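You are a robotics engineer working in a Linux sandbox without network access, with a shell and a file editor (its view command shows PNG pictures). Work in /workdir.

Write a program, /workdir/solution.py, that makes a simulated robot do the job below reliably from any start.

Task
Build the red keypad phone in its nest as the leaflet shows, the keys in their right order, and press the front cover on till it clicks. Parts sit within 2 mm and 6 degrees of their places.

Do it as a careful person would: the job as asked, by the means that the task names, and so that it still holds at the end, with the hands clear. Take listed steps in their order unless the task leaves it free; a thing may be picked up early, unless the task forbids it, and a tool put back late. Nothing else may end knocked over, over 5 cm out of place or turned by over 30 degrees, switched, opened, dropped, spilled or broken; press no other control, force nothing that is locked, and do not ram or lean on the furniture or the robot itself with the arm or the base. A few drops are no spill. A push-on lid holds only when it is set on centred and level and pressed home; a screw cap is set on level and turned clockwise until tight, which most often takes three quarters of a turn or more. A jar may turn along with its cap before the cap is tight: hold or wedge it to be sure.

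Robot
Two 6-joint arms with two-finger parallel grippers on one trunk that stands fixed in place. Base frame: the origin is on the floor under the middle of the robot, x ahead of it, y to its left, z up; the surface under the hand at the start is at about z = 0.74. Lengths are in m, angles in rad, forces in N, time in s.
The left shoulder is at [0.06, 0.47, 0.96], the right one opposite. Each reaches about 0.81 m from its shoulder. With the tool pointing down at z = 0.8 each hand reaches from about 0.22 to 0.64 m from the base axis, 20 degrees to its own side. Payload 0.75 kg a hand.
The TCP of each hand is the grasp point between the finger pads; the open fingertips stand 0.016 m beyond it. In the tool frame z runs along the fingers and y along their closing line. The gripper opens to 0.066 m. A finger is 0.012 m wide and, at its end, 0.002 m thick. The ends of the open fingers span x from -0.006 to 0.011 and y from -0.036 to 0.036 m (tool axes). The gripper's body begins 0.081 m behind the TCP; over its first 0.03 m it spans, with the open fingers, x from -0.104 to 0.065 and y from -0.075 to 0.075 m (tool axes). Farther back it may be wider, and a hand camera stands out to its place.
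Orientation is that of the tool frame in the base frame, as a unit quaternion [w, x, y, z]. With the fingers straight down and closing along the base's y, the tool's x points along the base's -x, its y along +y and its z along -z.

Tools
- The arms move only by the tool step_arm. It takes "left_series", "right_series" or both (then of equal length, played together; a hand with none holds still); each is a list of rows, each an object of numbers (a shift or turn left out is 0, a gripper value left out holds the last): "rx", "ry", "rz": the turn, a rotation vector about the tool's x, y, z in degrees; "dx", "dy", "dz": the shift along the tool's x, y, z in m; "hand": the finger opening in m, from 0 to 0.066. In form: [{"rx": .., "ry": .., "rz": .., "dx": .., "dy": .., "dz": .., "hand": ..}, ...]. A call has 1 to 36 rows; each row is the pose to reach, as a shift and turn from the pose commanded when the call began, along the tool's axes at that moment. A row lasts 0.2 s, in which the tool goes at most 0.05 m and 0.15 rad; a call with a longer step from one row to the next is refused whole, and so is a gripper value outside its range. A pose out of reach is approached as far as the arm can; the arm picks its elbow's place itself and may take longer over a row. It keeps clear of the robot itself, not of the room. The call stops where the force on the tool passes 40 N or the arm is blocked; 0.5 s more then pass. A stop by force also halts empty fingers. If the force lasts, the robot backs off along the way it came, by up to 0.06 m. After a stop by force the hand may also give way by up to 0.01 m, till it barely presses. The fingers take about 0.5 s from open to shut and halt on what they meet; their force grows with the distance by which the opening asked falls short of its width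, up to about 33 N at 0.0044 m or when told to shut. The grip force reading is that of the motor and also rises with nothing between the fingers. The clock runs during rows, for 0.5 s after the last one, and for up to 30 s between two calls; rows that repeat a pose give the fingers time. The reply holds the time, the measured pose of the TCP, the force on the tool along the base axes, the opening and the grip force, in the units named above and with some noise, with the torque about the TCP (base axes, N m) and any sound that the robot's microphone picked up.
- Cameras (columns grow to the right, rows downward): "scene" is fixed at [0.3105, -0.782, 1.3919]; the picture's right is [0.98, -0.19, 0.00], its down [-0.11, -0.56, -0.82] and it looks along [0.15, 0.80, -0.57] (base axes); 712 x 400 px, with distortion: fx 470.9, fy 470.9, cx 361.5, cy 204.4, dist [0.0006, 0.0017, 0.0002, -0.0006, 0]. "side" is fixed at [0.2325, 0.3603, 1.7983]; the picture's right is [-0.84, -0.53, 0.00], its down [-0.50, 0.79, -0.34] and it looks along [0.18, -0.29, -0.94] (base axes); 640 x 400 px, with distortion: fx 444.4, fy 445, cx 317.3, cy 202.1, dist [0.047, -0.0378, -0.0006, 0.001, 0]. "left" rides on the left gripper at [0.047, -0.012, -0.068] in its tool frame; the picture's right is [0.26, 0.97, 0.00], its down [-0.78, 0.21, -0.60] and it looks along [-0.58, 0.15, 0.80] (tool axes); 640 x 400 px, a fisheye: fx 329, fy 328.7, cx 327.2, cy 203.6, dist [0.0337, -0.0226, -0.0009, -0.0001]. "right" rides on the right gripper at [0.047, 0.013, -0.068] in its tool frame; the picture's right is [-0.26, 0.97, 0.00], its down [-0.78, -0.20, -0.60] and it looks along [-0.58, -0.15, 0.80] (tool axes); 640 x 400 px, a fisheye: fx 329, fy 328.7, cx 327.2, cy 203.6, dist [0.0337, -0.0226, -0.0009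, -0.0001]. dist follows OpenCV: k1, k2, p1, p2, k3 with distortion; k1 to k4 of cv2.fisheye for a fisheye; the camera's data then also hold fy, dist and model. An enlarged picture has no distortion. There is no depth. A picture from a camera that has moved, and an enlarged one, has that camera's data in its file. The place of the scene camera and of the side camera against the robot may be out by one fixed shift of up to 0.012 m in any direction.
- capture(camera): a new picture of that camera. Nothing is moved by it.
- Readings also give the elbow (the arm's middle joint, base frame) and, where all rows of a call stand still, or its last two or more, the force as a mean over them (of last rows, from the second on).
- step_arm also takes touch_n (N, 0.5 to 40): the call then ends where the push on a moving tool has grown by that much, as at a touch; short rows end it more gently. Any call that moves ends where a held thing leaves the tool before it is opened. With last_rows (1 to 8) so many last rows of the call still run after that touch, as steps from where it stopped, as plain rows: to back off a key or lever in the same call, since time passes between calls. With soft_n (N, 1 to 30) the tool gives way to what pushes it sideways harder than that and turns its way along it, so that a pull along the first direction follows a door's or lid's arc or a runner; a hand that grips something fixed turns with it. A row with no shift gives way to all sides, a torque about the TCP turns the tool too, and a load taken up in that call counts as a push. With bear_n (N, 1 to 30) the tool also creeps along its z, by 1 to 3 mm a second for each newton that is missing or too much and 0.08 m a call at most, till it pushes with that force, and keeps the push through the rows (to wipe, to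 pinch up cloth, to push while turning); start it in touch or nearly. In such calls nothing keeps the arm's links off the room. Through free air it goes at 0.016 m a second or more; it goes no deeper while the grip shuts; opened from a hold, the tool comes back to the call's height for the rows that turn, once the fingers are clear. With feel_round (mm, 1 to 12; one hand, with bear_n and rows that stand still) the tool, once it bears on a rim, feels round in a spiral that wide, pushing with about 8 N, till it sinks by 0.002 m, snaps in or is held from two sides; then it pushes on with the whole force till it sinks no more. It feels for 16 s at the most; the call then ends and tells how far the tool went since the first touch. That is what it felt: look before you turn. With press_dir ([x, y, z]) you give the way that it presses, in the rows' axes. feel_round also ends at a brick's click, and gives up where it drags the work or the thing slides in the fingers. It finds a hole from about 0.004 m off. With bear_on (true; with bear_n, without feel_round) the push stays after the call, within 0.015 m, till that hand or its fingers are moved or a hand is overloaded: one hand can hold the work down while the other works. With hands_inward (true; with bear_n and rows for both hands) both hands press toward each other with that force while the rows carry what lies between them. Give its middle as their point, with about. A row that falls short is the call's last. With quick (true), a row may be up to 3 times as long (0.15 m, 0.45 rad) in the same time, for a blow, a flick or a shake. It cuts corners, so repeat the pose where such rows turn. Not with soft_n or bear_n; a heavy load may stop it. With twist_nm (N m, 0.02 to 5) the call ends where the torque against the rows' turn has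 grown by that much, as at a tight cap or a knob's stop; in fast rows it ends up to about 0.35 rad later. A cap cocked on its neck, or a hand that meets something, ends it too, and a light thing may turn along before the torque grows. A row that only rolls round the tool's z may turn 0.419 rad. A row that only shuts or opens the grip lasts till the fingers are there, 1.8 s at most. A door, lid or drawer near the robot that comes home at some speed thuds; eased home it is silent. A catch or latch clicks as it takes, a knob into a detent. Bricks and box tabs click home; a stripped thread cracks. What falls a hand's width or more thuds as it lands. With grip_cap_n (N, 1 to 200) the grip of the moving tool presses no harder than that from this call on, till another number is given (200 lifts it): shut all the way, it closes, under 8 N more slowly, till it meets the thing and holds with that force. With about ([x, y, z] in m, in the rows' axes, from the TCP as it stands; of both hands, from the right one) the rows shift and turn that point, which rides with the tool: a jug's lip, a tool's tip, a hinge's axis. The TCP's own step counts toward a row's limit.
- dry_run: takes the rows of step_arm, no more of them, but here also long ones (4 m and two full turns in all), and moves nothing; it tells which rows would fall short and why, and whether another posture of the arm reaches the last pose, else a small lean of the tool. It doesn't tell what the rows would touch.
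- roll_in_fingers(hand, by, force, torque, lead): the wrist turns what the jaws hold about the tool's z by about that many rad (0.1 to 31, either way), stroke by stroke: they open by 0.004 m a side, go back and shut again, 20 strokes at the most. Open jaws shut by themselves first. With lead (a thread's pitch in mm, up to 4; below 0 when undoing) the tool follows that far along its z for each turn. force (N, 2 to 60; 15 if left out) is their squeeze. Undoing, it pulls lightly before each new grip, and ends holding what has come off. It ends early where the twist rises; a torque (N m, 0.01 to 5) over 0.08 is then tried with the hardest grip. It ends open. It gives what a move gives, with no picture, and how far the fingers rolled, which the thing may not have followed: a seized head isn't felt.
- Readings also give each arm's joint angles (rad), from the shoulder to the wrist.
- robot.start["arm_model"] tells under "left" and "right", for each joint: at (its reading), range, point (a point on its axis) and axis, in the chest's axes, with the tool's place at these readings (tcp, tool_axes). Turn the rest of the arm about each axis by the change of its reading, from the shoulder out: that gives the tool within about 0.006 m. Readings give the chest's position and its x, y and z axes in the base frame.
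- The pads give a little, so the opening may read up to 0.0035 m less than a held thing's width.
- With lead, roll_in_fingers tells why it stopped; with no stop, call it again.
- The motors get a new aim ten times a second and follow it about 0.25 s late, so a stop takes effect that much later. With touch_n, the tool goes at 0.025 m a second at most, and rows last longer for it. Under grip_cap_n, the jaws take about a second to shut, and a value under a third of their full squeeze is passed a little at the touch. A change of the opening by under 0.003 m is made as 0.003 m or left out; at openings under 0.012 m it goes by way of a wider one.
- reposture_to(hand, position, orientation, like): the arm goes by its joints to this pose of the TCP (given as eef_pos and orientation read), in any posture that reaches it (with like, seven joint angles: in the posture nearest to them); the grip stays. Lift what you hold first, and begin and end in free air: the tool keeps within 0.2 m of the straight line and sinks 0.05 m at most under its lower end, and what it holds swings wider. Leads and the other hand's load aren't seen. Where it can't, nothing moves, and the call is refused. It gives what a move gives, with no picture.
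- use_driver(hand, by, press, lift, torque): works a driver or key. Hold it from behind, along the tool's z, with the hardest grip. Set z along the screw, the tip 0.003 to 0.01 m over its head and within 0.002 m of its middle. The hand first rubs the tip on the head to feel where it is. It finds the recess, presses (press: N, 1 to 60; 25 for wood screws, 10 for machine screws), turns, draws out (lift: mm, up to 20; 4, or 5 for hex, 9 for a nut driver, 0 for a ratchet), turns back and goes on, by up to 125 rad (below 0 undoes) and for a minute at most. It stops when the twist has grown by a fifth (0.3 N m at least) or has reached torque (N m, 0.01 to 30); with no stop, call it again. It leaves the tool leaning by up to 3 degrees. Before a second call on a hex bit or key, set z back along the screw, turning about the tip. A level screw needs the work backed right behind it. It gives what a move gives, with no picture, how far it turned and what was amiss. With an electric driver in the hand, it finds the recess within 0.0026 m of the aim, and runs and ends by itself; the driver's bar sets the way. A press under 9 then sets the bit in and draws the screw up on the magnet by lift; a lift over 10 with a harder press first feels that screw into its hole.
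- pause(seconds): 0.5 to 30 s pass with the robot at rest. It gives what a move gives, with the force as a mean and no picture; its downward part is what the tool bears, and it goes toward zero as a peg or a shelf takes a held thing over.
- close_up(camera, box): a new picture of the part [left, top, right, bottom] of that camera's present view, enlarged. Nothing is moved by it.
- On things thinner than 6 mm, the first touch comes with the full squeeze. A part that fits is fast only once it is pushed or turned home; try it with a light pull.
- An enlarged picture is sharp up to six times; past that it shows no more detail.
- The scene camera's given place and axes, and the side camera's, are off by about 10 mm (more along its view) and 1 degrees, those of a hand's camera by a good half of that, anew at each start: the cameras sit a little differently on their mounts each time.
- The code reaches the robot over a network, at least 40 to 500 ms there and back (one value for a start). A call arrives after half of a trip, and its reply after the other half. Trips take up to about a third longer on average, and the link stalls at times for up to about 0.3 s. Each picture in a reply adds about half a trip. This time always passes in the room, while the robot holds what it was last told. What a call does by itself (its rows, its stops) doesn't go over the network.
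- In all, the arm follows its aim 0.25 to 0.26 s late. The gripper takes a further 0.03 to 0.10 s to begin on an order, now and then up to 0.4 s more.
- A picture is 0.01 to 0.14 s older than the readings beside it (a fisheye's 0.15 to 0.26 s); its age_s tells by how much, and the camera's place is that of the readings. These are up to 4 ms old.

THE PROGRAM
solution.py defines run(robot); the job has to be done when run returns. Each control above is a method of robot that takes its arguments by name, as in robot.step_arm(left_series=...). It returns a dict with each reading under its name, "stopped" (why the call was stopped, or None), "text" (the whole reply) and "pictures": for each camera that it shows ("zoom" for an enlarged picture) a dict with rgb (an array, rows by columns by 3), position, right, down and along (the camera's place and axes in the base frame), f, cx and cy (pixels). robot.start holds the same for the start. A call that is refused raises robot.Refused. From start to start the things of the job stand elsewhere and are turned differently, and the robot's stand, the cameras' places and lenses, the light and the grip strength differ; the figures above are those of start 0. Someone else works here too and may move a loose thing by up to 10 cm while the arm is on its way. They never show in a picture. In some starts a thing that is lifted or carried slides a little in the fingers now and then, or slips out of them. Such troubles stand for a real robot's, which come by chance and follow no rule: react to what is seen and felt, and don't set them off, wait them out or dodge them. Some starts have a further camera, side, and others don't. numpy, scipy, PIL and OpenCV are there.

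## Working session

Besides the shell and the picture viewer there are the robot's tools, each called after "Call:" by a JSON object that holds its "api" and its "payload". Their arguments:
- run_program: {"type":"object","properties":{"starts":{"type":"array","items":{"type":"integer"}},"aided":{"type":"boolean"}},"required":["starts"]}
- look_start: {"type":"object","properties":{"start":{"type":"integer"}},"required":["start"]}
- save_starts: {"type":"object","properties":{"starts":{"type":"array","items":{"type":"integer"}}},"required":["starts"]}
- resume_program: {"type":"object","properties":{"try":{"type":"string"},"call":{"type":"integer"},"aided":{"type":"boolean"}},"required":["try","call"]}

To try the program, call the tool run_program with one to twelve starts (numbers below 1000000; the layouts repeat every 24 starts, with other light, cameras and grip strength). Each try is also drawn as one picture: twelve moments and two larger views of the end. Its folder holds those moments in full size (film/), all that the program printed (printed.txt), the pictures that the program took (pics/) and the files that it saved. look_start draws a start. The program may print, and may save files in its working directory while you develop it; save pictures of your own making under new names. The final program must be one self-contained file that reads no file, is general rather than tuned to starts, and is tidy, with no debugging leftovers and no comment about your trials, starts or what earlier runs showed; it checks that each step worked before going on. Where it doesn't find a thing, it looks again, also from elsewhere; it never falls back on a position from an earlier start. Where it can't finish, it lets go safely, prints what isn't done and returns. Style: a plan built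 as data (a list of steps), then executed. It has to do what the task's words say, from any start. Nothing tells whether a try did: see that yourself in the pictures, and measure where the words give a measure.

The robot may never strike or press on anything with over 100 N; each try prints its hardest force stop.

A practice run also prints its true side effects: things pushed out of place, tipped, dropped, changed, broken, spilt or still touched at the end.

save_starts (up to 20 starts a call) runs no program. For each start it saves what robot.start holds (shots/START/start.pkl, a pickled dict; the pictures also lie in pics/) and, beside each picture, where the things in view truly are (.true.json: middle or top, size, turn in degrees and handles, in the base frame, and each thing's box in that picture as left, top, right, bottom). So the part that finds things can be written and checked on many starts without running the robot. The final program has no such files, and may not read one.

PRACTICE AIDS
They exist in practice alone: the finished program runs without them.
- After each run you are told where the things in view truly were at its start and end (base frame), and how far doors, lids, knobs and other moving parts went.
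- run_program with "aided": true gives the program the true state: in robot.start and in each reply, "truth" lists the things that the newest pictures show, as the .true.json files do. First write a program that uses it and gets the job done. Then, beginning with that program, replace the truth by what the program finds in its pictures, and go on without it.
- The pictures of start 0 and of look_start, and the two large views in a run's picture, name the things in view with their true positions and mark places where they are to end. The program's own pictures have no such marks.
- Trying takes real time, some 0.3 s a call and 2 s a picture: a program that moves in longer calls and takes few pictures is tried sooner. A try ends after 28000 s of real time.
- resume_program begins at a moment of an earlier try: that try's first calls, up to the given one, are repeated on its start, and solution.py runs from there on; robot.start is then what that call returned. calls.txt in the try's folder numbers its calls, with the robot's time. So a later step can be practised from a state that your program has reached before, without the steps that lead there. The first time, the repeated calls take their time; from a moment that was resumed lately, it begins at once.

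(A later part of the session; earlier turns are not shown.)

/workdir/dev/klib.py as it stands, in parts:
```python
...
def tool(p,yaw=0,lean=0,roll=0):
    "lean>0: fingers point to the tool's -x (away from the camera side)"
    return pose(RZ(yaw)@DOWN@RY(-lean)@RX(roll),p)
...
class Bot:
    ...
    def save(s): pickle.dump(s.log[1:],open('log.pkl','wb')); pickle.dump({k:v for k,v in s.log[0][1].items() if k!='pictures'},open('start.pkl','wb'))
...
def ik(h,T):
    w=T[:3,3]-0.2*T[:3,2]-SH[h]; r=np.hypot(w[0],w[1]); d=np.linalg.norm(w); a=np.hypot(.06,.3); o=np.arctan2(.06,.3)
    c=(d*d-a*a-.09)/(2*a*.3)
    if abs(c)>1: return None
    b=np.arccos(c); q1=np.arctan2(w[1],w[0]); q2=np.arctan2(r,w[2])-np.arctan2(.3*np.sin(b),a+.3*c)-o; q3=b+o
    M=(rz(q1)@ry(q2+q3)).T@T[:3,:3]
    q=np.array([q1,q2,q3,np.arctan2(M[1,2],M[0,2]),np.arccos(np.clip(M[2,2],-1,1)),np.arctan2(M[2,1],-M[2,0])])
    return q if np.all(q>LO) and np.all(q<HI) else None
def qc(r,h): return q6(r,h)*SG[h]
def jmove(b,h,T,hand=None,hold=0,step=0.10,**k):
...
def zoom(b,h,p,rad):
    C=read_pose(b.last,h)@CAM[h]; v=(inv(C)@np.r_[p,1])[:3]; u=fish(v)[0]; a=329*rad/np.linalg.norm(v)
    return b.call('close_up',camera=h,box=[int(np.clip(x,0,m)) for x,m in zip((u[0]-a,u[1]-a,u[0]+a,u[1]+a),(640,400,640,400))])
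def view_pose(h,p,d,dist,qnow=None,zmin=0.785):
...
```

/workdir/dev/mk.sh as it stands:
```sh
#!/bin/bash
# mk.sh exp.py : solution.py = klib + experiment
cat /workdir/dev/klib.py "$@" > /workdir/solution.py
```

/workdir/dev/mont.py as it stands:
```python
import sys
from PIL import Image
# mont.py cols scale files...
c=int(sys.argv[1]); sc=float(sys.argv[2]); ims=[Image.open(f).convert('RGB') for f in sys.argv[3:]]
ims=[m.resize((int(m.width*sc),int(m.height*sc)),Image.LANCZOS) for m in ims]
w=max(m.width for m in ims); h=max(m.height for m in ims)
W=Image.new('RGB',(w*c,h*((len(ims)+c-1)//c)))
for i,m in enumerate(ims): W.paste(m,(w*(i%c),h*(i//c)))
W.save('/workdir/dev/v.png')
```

View /workdir/dev/v.png

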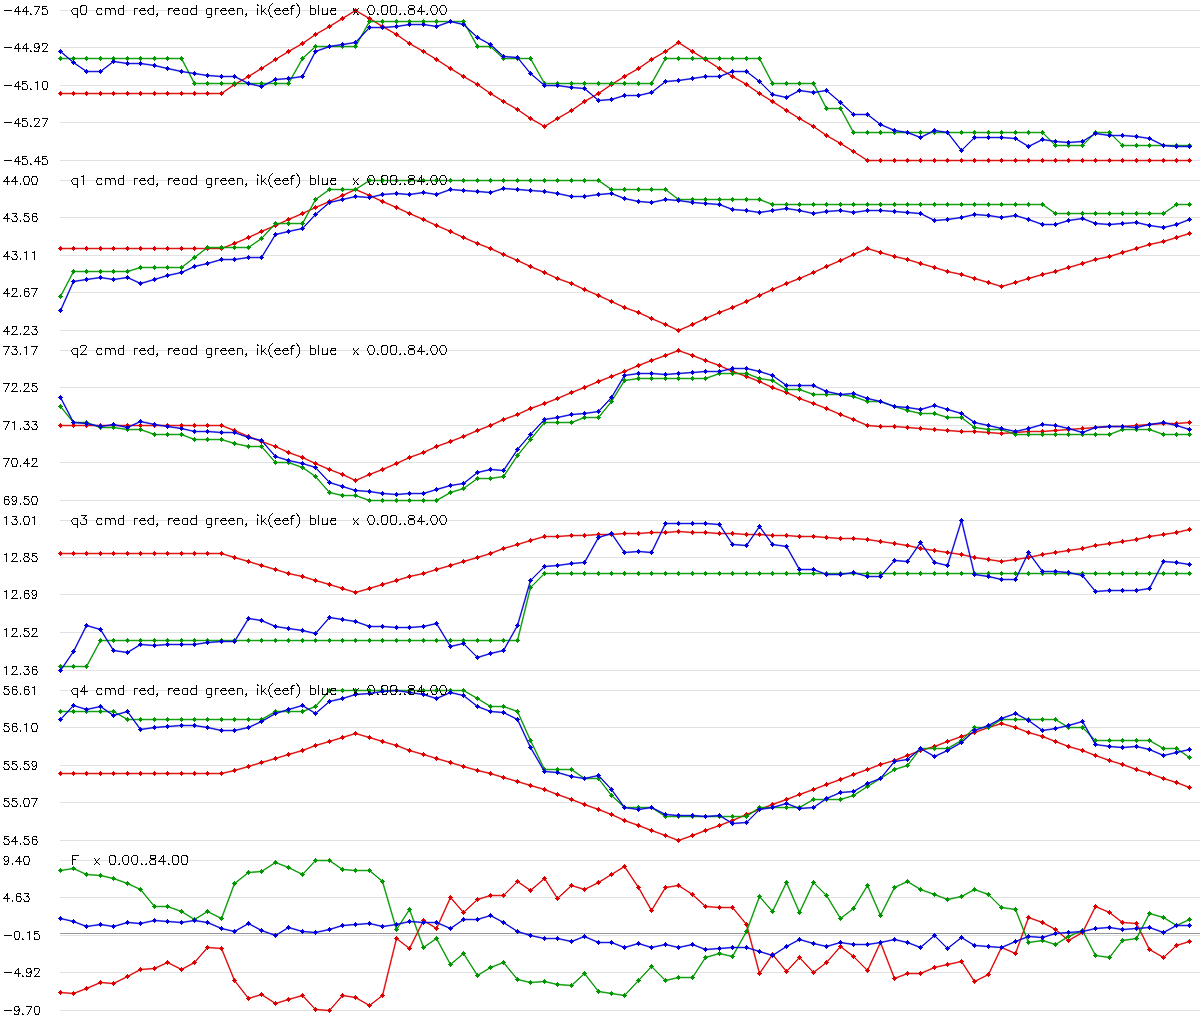

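```bash
cd /workdir; cat > dev/e4.py <<'E'
def run(robot):
    b=Bot(robot); f=open('names.txt','w')
    tr={t['name']:t for t in robot.start['truth']}
    oy=tr['ringer speaker']['centre'][1]-0.232
    P={n:np.array(t['centre']) for n,t in tr.items()}
    P['nest']=np.array([0.54,0.012+oy,0.752]); P['motor']=np.array([0.49,0.282+oy,0.753]); P['earpiece']=np.array([0.49,0.332+oy,0.753])
    P['nestA']=P['nest']+[-0.055,0,0];P['nestB']=P['nest']+[0.055,0,0]
    home={'left':tool([0.36,0.3,0.92]),'right':tool([0.36,-0.3,0.92])}
    jmove(b,'right',home['right']); jmove(b,'left',home['left'])
    def shot(h,n,d,dist,rads):
        T=view_pose(h,P[n],d,dist,qc(b.last,h))
        if T is None: f.write('none %s %s\n'%(n,d)); return
        U=b.cmd[h].copy(); U[2,3]=max(U[2,3],0.85)
        if ik(h,U) is not None: jmove(b,h,U)
        U=T.copy(); U[2,3]=max(U[2,3],0.85)
        if ik(h,U) is not None: jmove(b,h,U)
        jmove(b,h,T,hold=2)
        for rad in rads:
            zoom(b,h,P[n],rad); f.write('%d %s %s %s\n'%(len(b.log)-1,n,d,rad))
    up=(0,0,1)
    for n,dist,rad in (('red back shell',0.17,0.085),('nest',0.2,0.11),('white battery',0.15,0.045),('ringer speaker',0.14,0.03),('motor',0.14,0.03),('earpiece',0.14,0.03),('keypad board',0.17,0.08)):
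        shot('left',n,up,dist,[rad]); shot('left',n,(-1,0,1),dist,[rad]); shot('left',n,(-0.2,1,1),dist,[rad])
    jmove(b,'left',home['left'])
    for n,dist,rad in (('key frame',0.16,0.055),('small display',0.15,0.04),('key row one to three',0.14,0.035),('key row seven to nine',0.14,0.035),('star key row',0.14,0.035),('call key row',0.14,0.035),('key row four to six',0.14,0.035),('red front cover',0.17,0.085)):
        shot('right',n,(-0.1,-0.1,1),dist,[rad]); shot('right',n,(-1,0,1),dist,[rad]); shot('right',n,(-0.2,-1,1),dist,[rad])
    jmove(b,'right',home['right'])
    f.close(); b.save()
E
dev/mk.sh dev/e4.py
```

```text
(no output)
```

Call:
{"api": "run_program", "payload": {"starts": [1,12], "aided": true}}

```text
start 1: the program ran to its end; ended at 258 s after 181 calls; force stops 0; side effects: none; picture: runs/009_start1/film.png
truly, at the start (base frame, m): red back shell middle [0.552, 0.138, 0.746], turned -89.0 degrees; white battery middle [0.663, 0.219, 0.743], turned -66.0 degrees; ringer speaker middle [0.49, 0.232, 0.753], turned -90.0 degrees; vibration motor middle [0.49, 0.282, 0.753], turned -90.0 degrees; keypad board middle [0.601, 0.345, 0.752], turned -84.0 degrees; small display middle [0.662, -0.083, 0.749], turned -66.0 degrees; earpiece middle [0.49, 0.333, 0.753], turned -90.0 degrees; key frame middle [0.522, -0.08, 0.752], turned -102.0 degrees; call key row middle [0.59, -0.11, 0.743], turned -110.0 degrees; key row one to three middle [0.397, -0.059, 0.743], turned -123.0 degrees; key row four to six middle [0.61, -0.217, 0.743], turned -67.0 degrees; key row seven to nine middle [0.443, -0.147, 0.743], turned -126.0 degrees; star key row middle [0.565, -0.197, 0.751], turned -79.0 degrees; red front cover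 middle [0.651, -0.357, 0.744], turned -111.0 degrees
truly, at the end (base frame, m): red back shell middle [0.552, 0.138, 0.746], turned -89.0 degrees; white battery middle [0.663, 0.219, 0.743], turned -66.0 degrees; ringer speaker middle [0.49, 0.232, 0.753], turned -90.0 degrees; keypad board middle [0.601, 0.345, 0.752], turned -84.0 degrees; small display middle [0.662, -0.083, 0.749], turned -66.0 degrees; key frame middle [0.522, -0.08, 0.752], turned -102.0 degrees; call key row middle [0.59, -0.11, 0.743], turned -110.0 degrees; key row one to three middle [0.397, -0.059, 0.743], turned -123.0 degrees; key row four to six middle [0.61, -0.217, 0.743], turned -67.0 degrees; key row seven to nine middle [0.443, -0.147, 0.743], turned -126.0 degrees; star key row middle [0.565, -0.197, 0.751], turned -79.0 degrees; red front cover middle [0.651, -0.357, 0.744], turned -111.0 degrees

start 12: the program ran to its end; ended at 280 s after 180 calls; force stops 0; side effects: none; picture: runs/009_start12/film.png
truly, at the start (base frame, m): red back shell middle [0.336, 0.014, 0.746], turned 118.0 degrees; white battery middle [0.629, 0.184, 0.743], turned -95.0 degrees; ringer speaker middle [0.49, 0.232, 0.753], turned -90.0 degrees; vibration motor middle [0.49, 0.282, 0.753], turned -90.0 degrees; keypad board middle [0.622, 0.383, 0.741], turned -88.0 degrees; small display middle [0.607, -0.097, 0.747], turned -83.0 degrees; earpiece middle [0.49, 0.333, 0.753], turned -90.0 degrees; key frame middle [0.528, -0.088, 0.752], turned -75.0 degrees; call key row middle [0.612, -0.227, 0.743], turned -90.0 degrees; key row one to three middle [0.404, -0.148, 0.743], turned -108.0 degrees; key row four to six middle [0.681, -0.205, 0.743], turned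 -95.0 degrees; key row seven to nine middle [0.466, -0.07, 0.743], turned -100.0 degrees; star key row middle [0.425, -0.088, 0.743], turned -94.0 degrees; red front cover middle [0.544, -0.314, 0.744], turned 169.0 degrees
truly, at the end (base frame, m): red back shell middle [0.336, 0.014, 0.746], turned 118.0 degrees; white battery middle [0.629, 0.184, 0.743], turned -95.0 degrees; ringer speaker middle [0.49, 0.232, 0.753], turned -90.0 degrees; keypad board middle [0.622, 0.383, 0.741], turned -88.0 degrees; small display middle [0.607, -0.097, 0.747], turned -83.0 degrees; earpiece middle [0.49, 0.333, 0.753], turned -90.0 degrees; key frame middle [0.528, -0.088, 0.752], turned -75.0 degrees; call key row middle [0.612, -0.227, 0.743], turned -90.0 degrees; key row one to three middle [0.404, -0.148, 0.743], turned -108.0 degrees; key row four to six middle [0.681, -0.205, 0.743], turned -95.0 degrees; key row seven to nine middle [0.466, -0.07, 0.743], turned -100.0 degrees; star key row middle [0.425, -0.088, 0.743], turned -94.0 degrees; red front cover middle [0.544, -0.314, 0.744], turned 169.0 degrees
```

```bash
cd /workdir; ls runs; for d in $(ls -d runs/* | tail -2); do cat $d/printed.txt; grep none $d/names.txt; done; ls $d/pics | grep zoom.png | tr '\n' ' '; head -5 $d/names.txt
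```

```text
002_start1
004_start0
005_start0
006_start0
007_start0
008_start0
009_start1
009_start12
none white battery (-0.2, 1, 1)
none small display (-0.2, -1, 1)
none key row four to six (-1, 0, 1)
none key row four to six (-0.2, -1, 1)
007_zoom.png 012_zoom.png 017_zoom.png 022_zoom.png 028_zoom.png 033_zoom.png 038_zoom.png 044_zoom.png 049_zoom.png 054_zoom.png 059_zoom.png 064_zoom.png 069_zoom.png 074_zoom.png 079_zoom.png 084_zoom.png 089_zoom.png 094_zoom.png 099_zoom.png 105_zoom.png 110_zoom.png 116_zoom.png 120_zoom.png 125_zoom.png 129_zoom.png 135_zoom.png 140_zoom.png 145_zoom.png 149_zoom.png 154_zoom.png 158_zoom.png 163_zoom.png 167_zoom.png 172_zoom.png 176_zoom.png 181_zoom.png 185_zoom.png 190_zoom.png 194_zoom.png 199_zoom.png 203_zoom.png 207_zoom.png 212_zoom.png 6 red back shell (0, 0, 1) 0.085
10 red back shell (-1, 0, 1) 0.085
14 red back shell (-0.2, 1, 1) 0.085
18 nest (0, 0, 1) 0.11
23 nest (-1, 0, 1) 0.11
```

```bash
cd /workdir; for d in runs/009*; do stat -c '%y %n' $d/solution.py $d/pics/007_zoom.png $d/pics/207_zoom.png $d/log.pkl $d/film.png; done 2>&1; cd runs/009_start12/pics; python3 /workdir/dev/mont.py 2 1 007_zoom.png 012_zoom.png 022_zoom.png 028_zoom.png
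```

```text
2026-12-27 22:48:02.425992319 +0000 runs/009_start1/solution.py
1970-01-01 00:00:00.000000000 +0000 runs/009_start1/pics/007_zoom.png
stat: cannot statx 'runs/009_start1/pics/207_zoom.png': No such file or directory
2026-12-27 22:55:19.801852162 +0000 runs/009_start1/log.pkl
1970-01-01 00:00:00.000000000 +0000 runs/009_start1/film.png
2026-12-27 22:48:04.458665013 +0000 runs/009_start12/solution.py
1970-01-01 00:00:00.000000000 +0000 runs/009_start12/pics/007_zoom.png
1970-01-01 00:00:00.000000000 +0000 runs/009_start12/pics/207_zoom.png
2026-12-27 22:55:43.553853164 +0000 runs/009_start12/log.pkl
1970-01-01 00:00:00.000000000 +0000 runs/009_start12/film.png
```

View /workdir/dev/v.png

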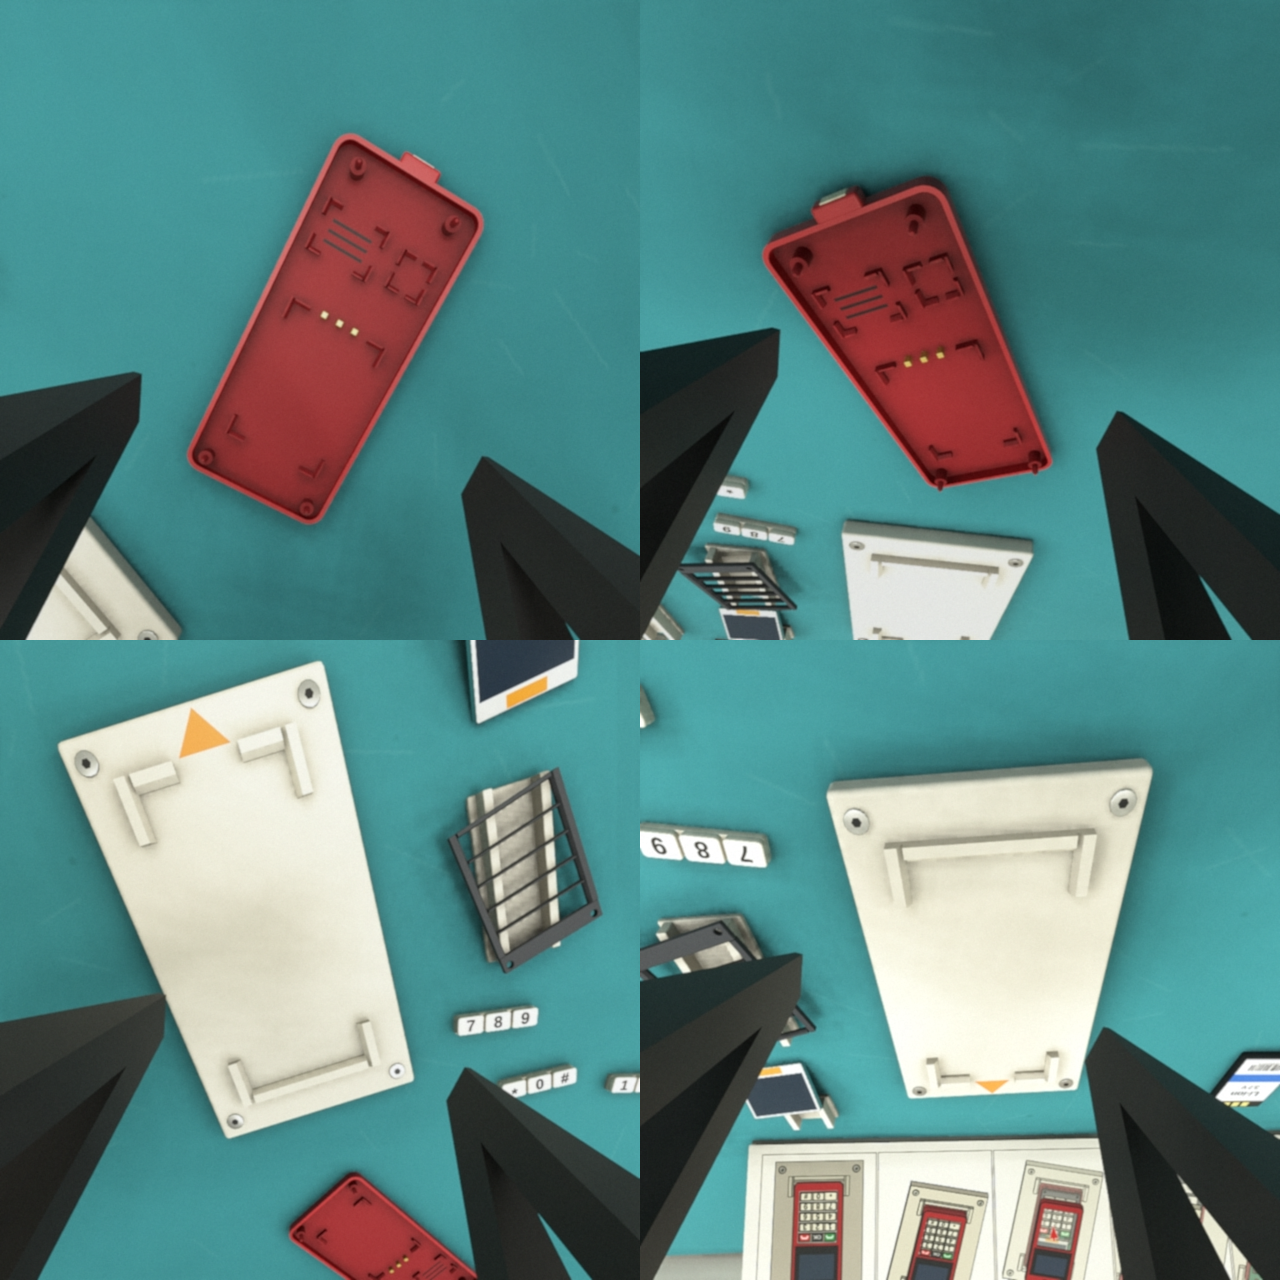

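```bash
cd /workdir/runs/009_start12/pics; python3 - <<'E'
from PIL import Image
names=[l.split(' ',1)[1].strip() for l in open('../names.txt') if not l.startswith('none')]
import glob
fs=sorted(glob.glob('*_zoom.png'))
for f,n in zip(fs,names): print(f[:3],n.replace(' ','')[:28],end='; ')
E
python3 /workdir/dev/mont.py 3 0.7 038_zoom.png 049_zoom.png 054_zoom.png 064_zoom.png 069_zoom.png 079_zoom.png 084_zoom.png 099_zoom.png 105_zoom.png
```

```text
007 redbackshell(0,0,1)0.085; 012 redbackshell(-1,0,1)0.085; 017 redbackshell(-0.2,1,1)0.085; 022 nest(0,0,1)0.11; 028 nest(-1,0,1)0.11; 033 nest(-0.2,1,1)0.11; 038 whitebattery(0,0,1)0.045; 044 whitebattery(-1,0,1)0.045; 049 whitebattery(-0.2,1,1)0.045; 054 ringerspeaker(0,0,1)0.03; 059 ringerspeaker(-1,0,1)0.03; 064 ringerspeaker(-0.2,1,1)0.03; 069 motor(0,0,1)0.03; 074 motor(-1,0,1)0.03; 079 motor(-0.2,1,1)0.03; 084 earpiece(0,0,1)0.03; 089 earpiece(-1,0,1)0.03; 094 earpiece(-0.2,1,1)0.03; 099 keypadboard(0,0,1)0.08; 105 keypadboard(-1,0,1)0.08; 110 keypadboard(-0.2,1,1)0.08; 116 keyframe(-0.1,-0.1,1)0.055; 120 keyframe(-1,0,1)0.055; 125 keyframe(-0.2,-1,1)0.055; 129 smalldisplay(-0.1,-0.1,1)0.0; 135 smalldisplay(-1,0,1)0.04; 140 smalldisplay(-0.2,-1,1)0.04; 145 keyrowonetothree(-0.1,-0.1,1; 149 keyrowonetothree(-1,0,1)0.03; 154 keyrowonetothree(-0.2,-1,1)0; 158 keyrowseventonine(-0.1,-0.1,; 163 keyrowseventonine(-1,0,1)0.0; 167 keyrowseventonine(-0.2,-1,1); 172 starkeyrow(-0.1,-0.1,1)0.035; 176 starkeyrow(-1,0,1)0.035; 181 starkeyrow(-0.2,-1,1)0.035; 185 callkeyrow(-0.1,-0.1,1)0.035; 190 callkeyrow(-1,0,1)0.035; 194 callkeyrow(-0.2,-1,1)0.035; 199 keyrowfourtosix(-0.1,-0.1,1); 203 redfrontcover(-0.1,-0.1,1)0.; 207 redfrontcover(-1,0,1)0.085; 212 redfrontcover(-0.2,-1,1)0.08; 
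```

View /workdir/dev/v.png

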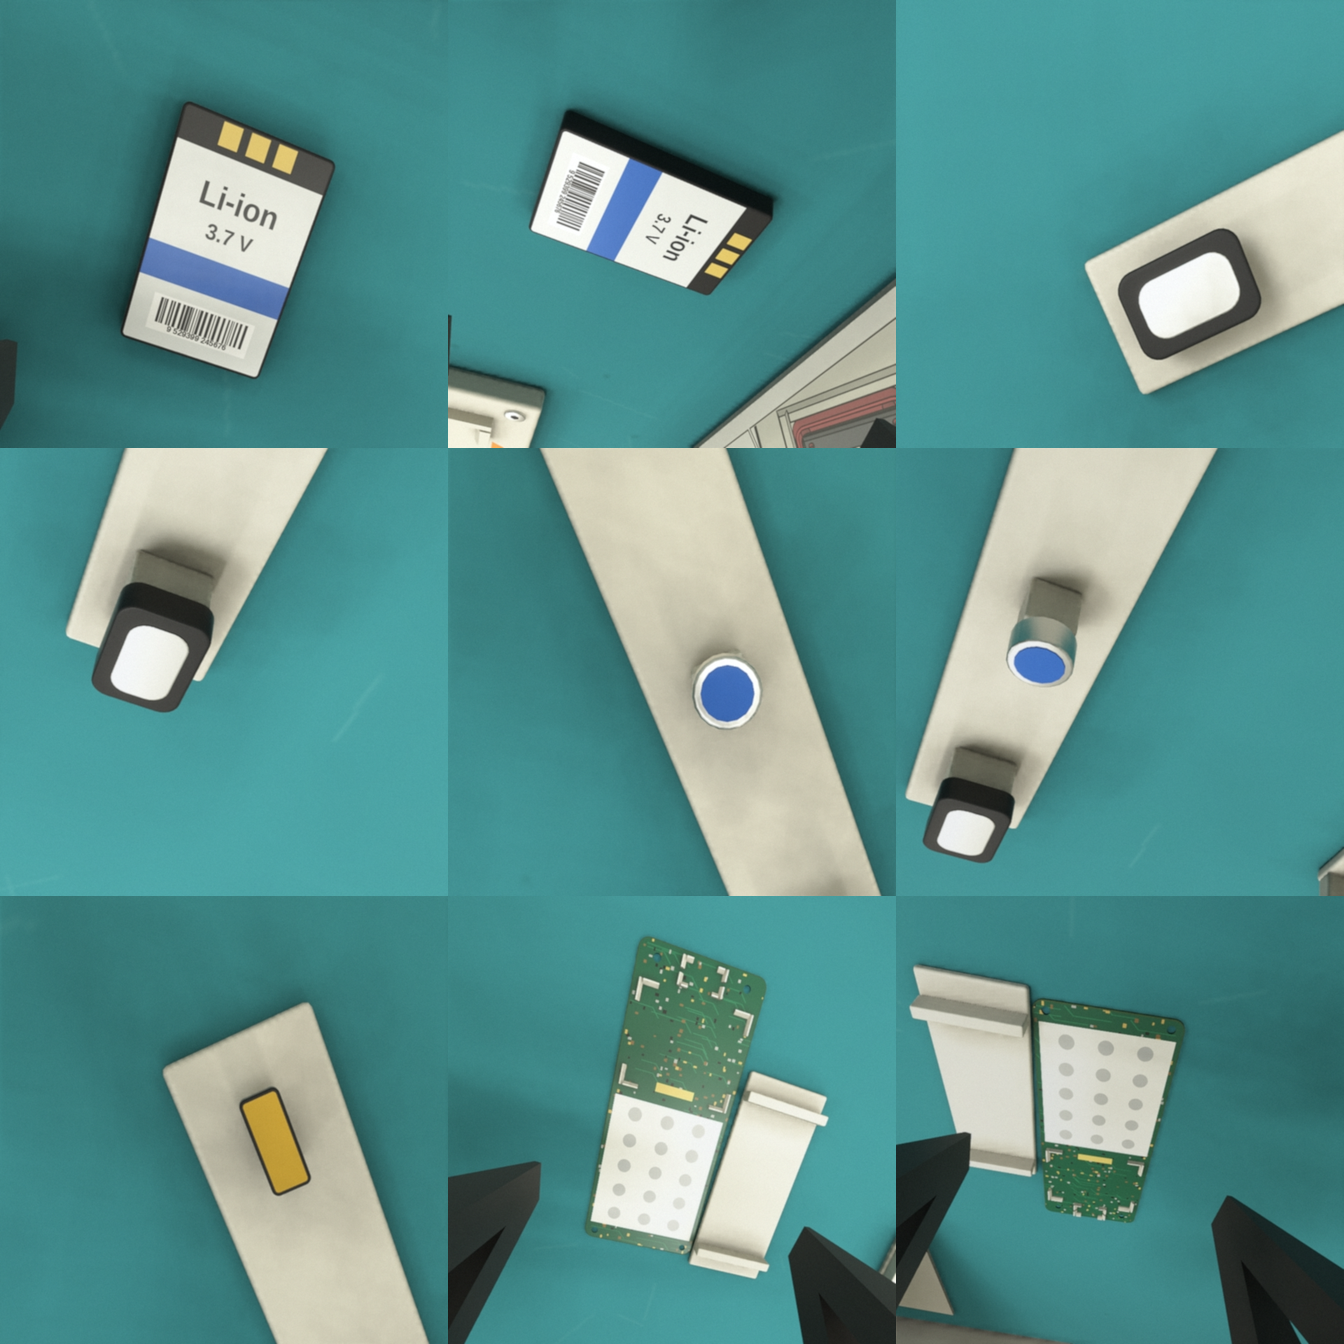

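```bash
cd /workdir/runs/009_start12/pics; python3 /workdir/dev/mont.py 3 0.7 116_zoom.png 120_zoom.png 129_zoom.png 145_zoom.png 149_zoom.png 190_zoom.png 203_zoom.png 207_zoom.png 212_zoom.png
```

```text
(no output)
```

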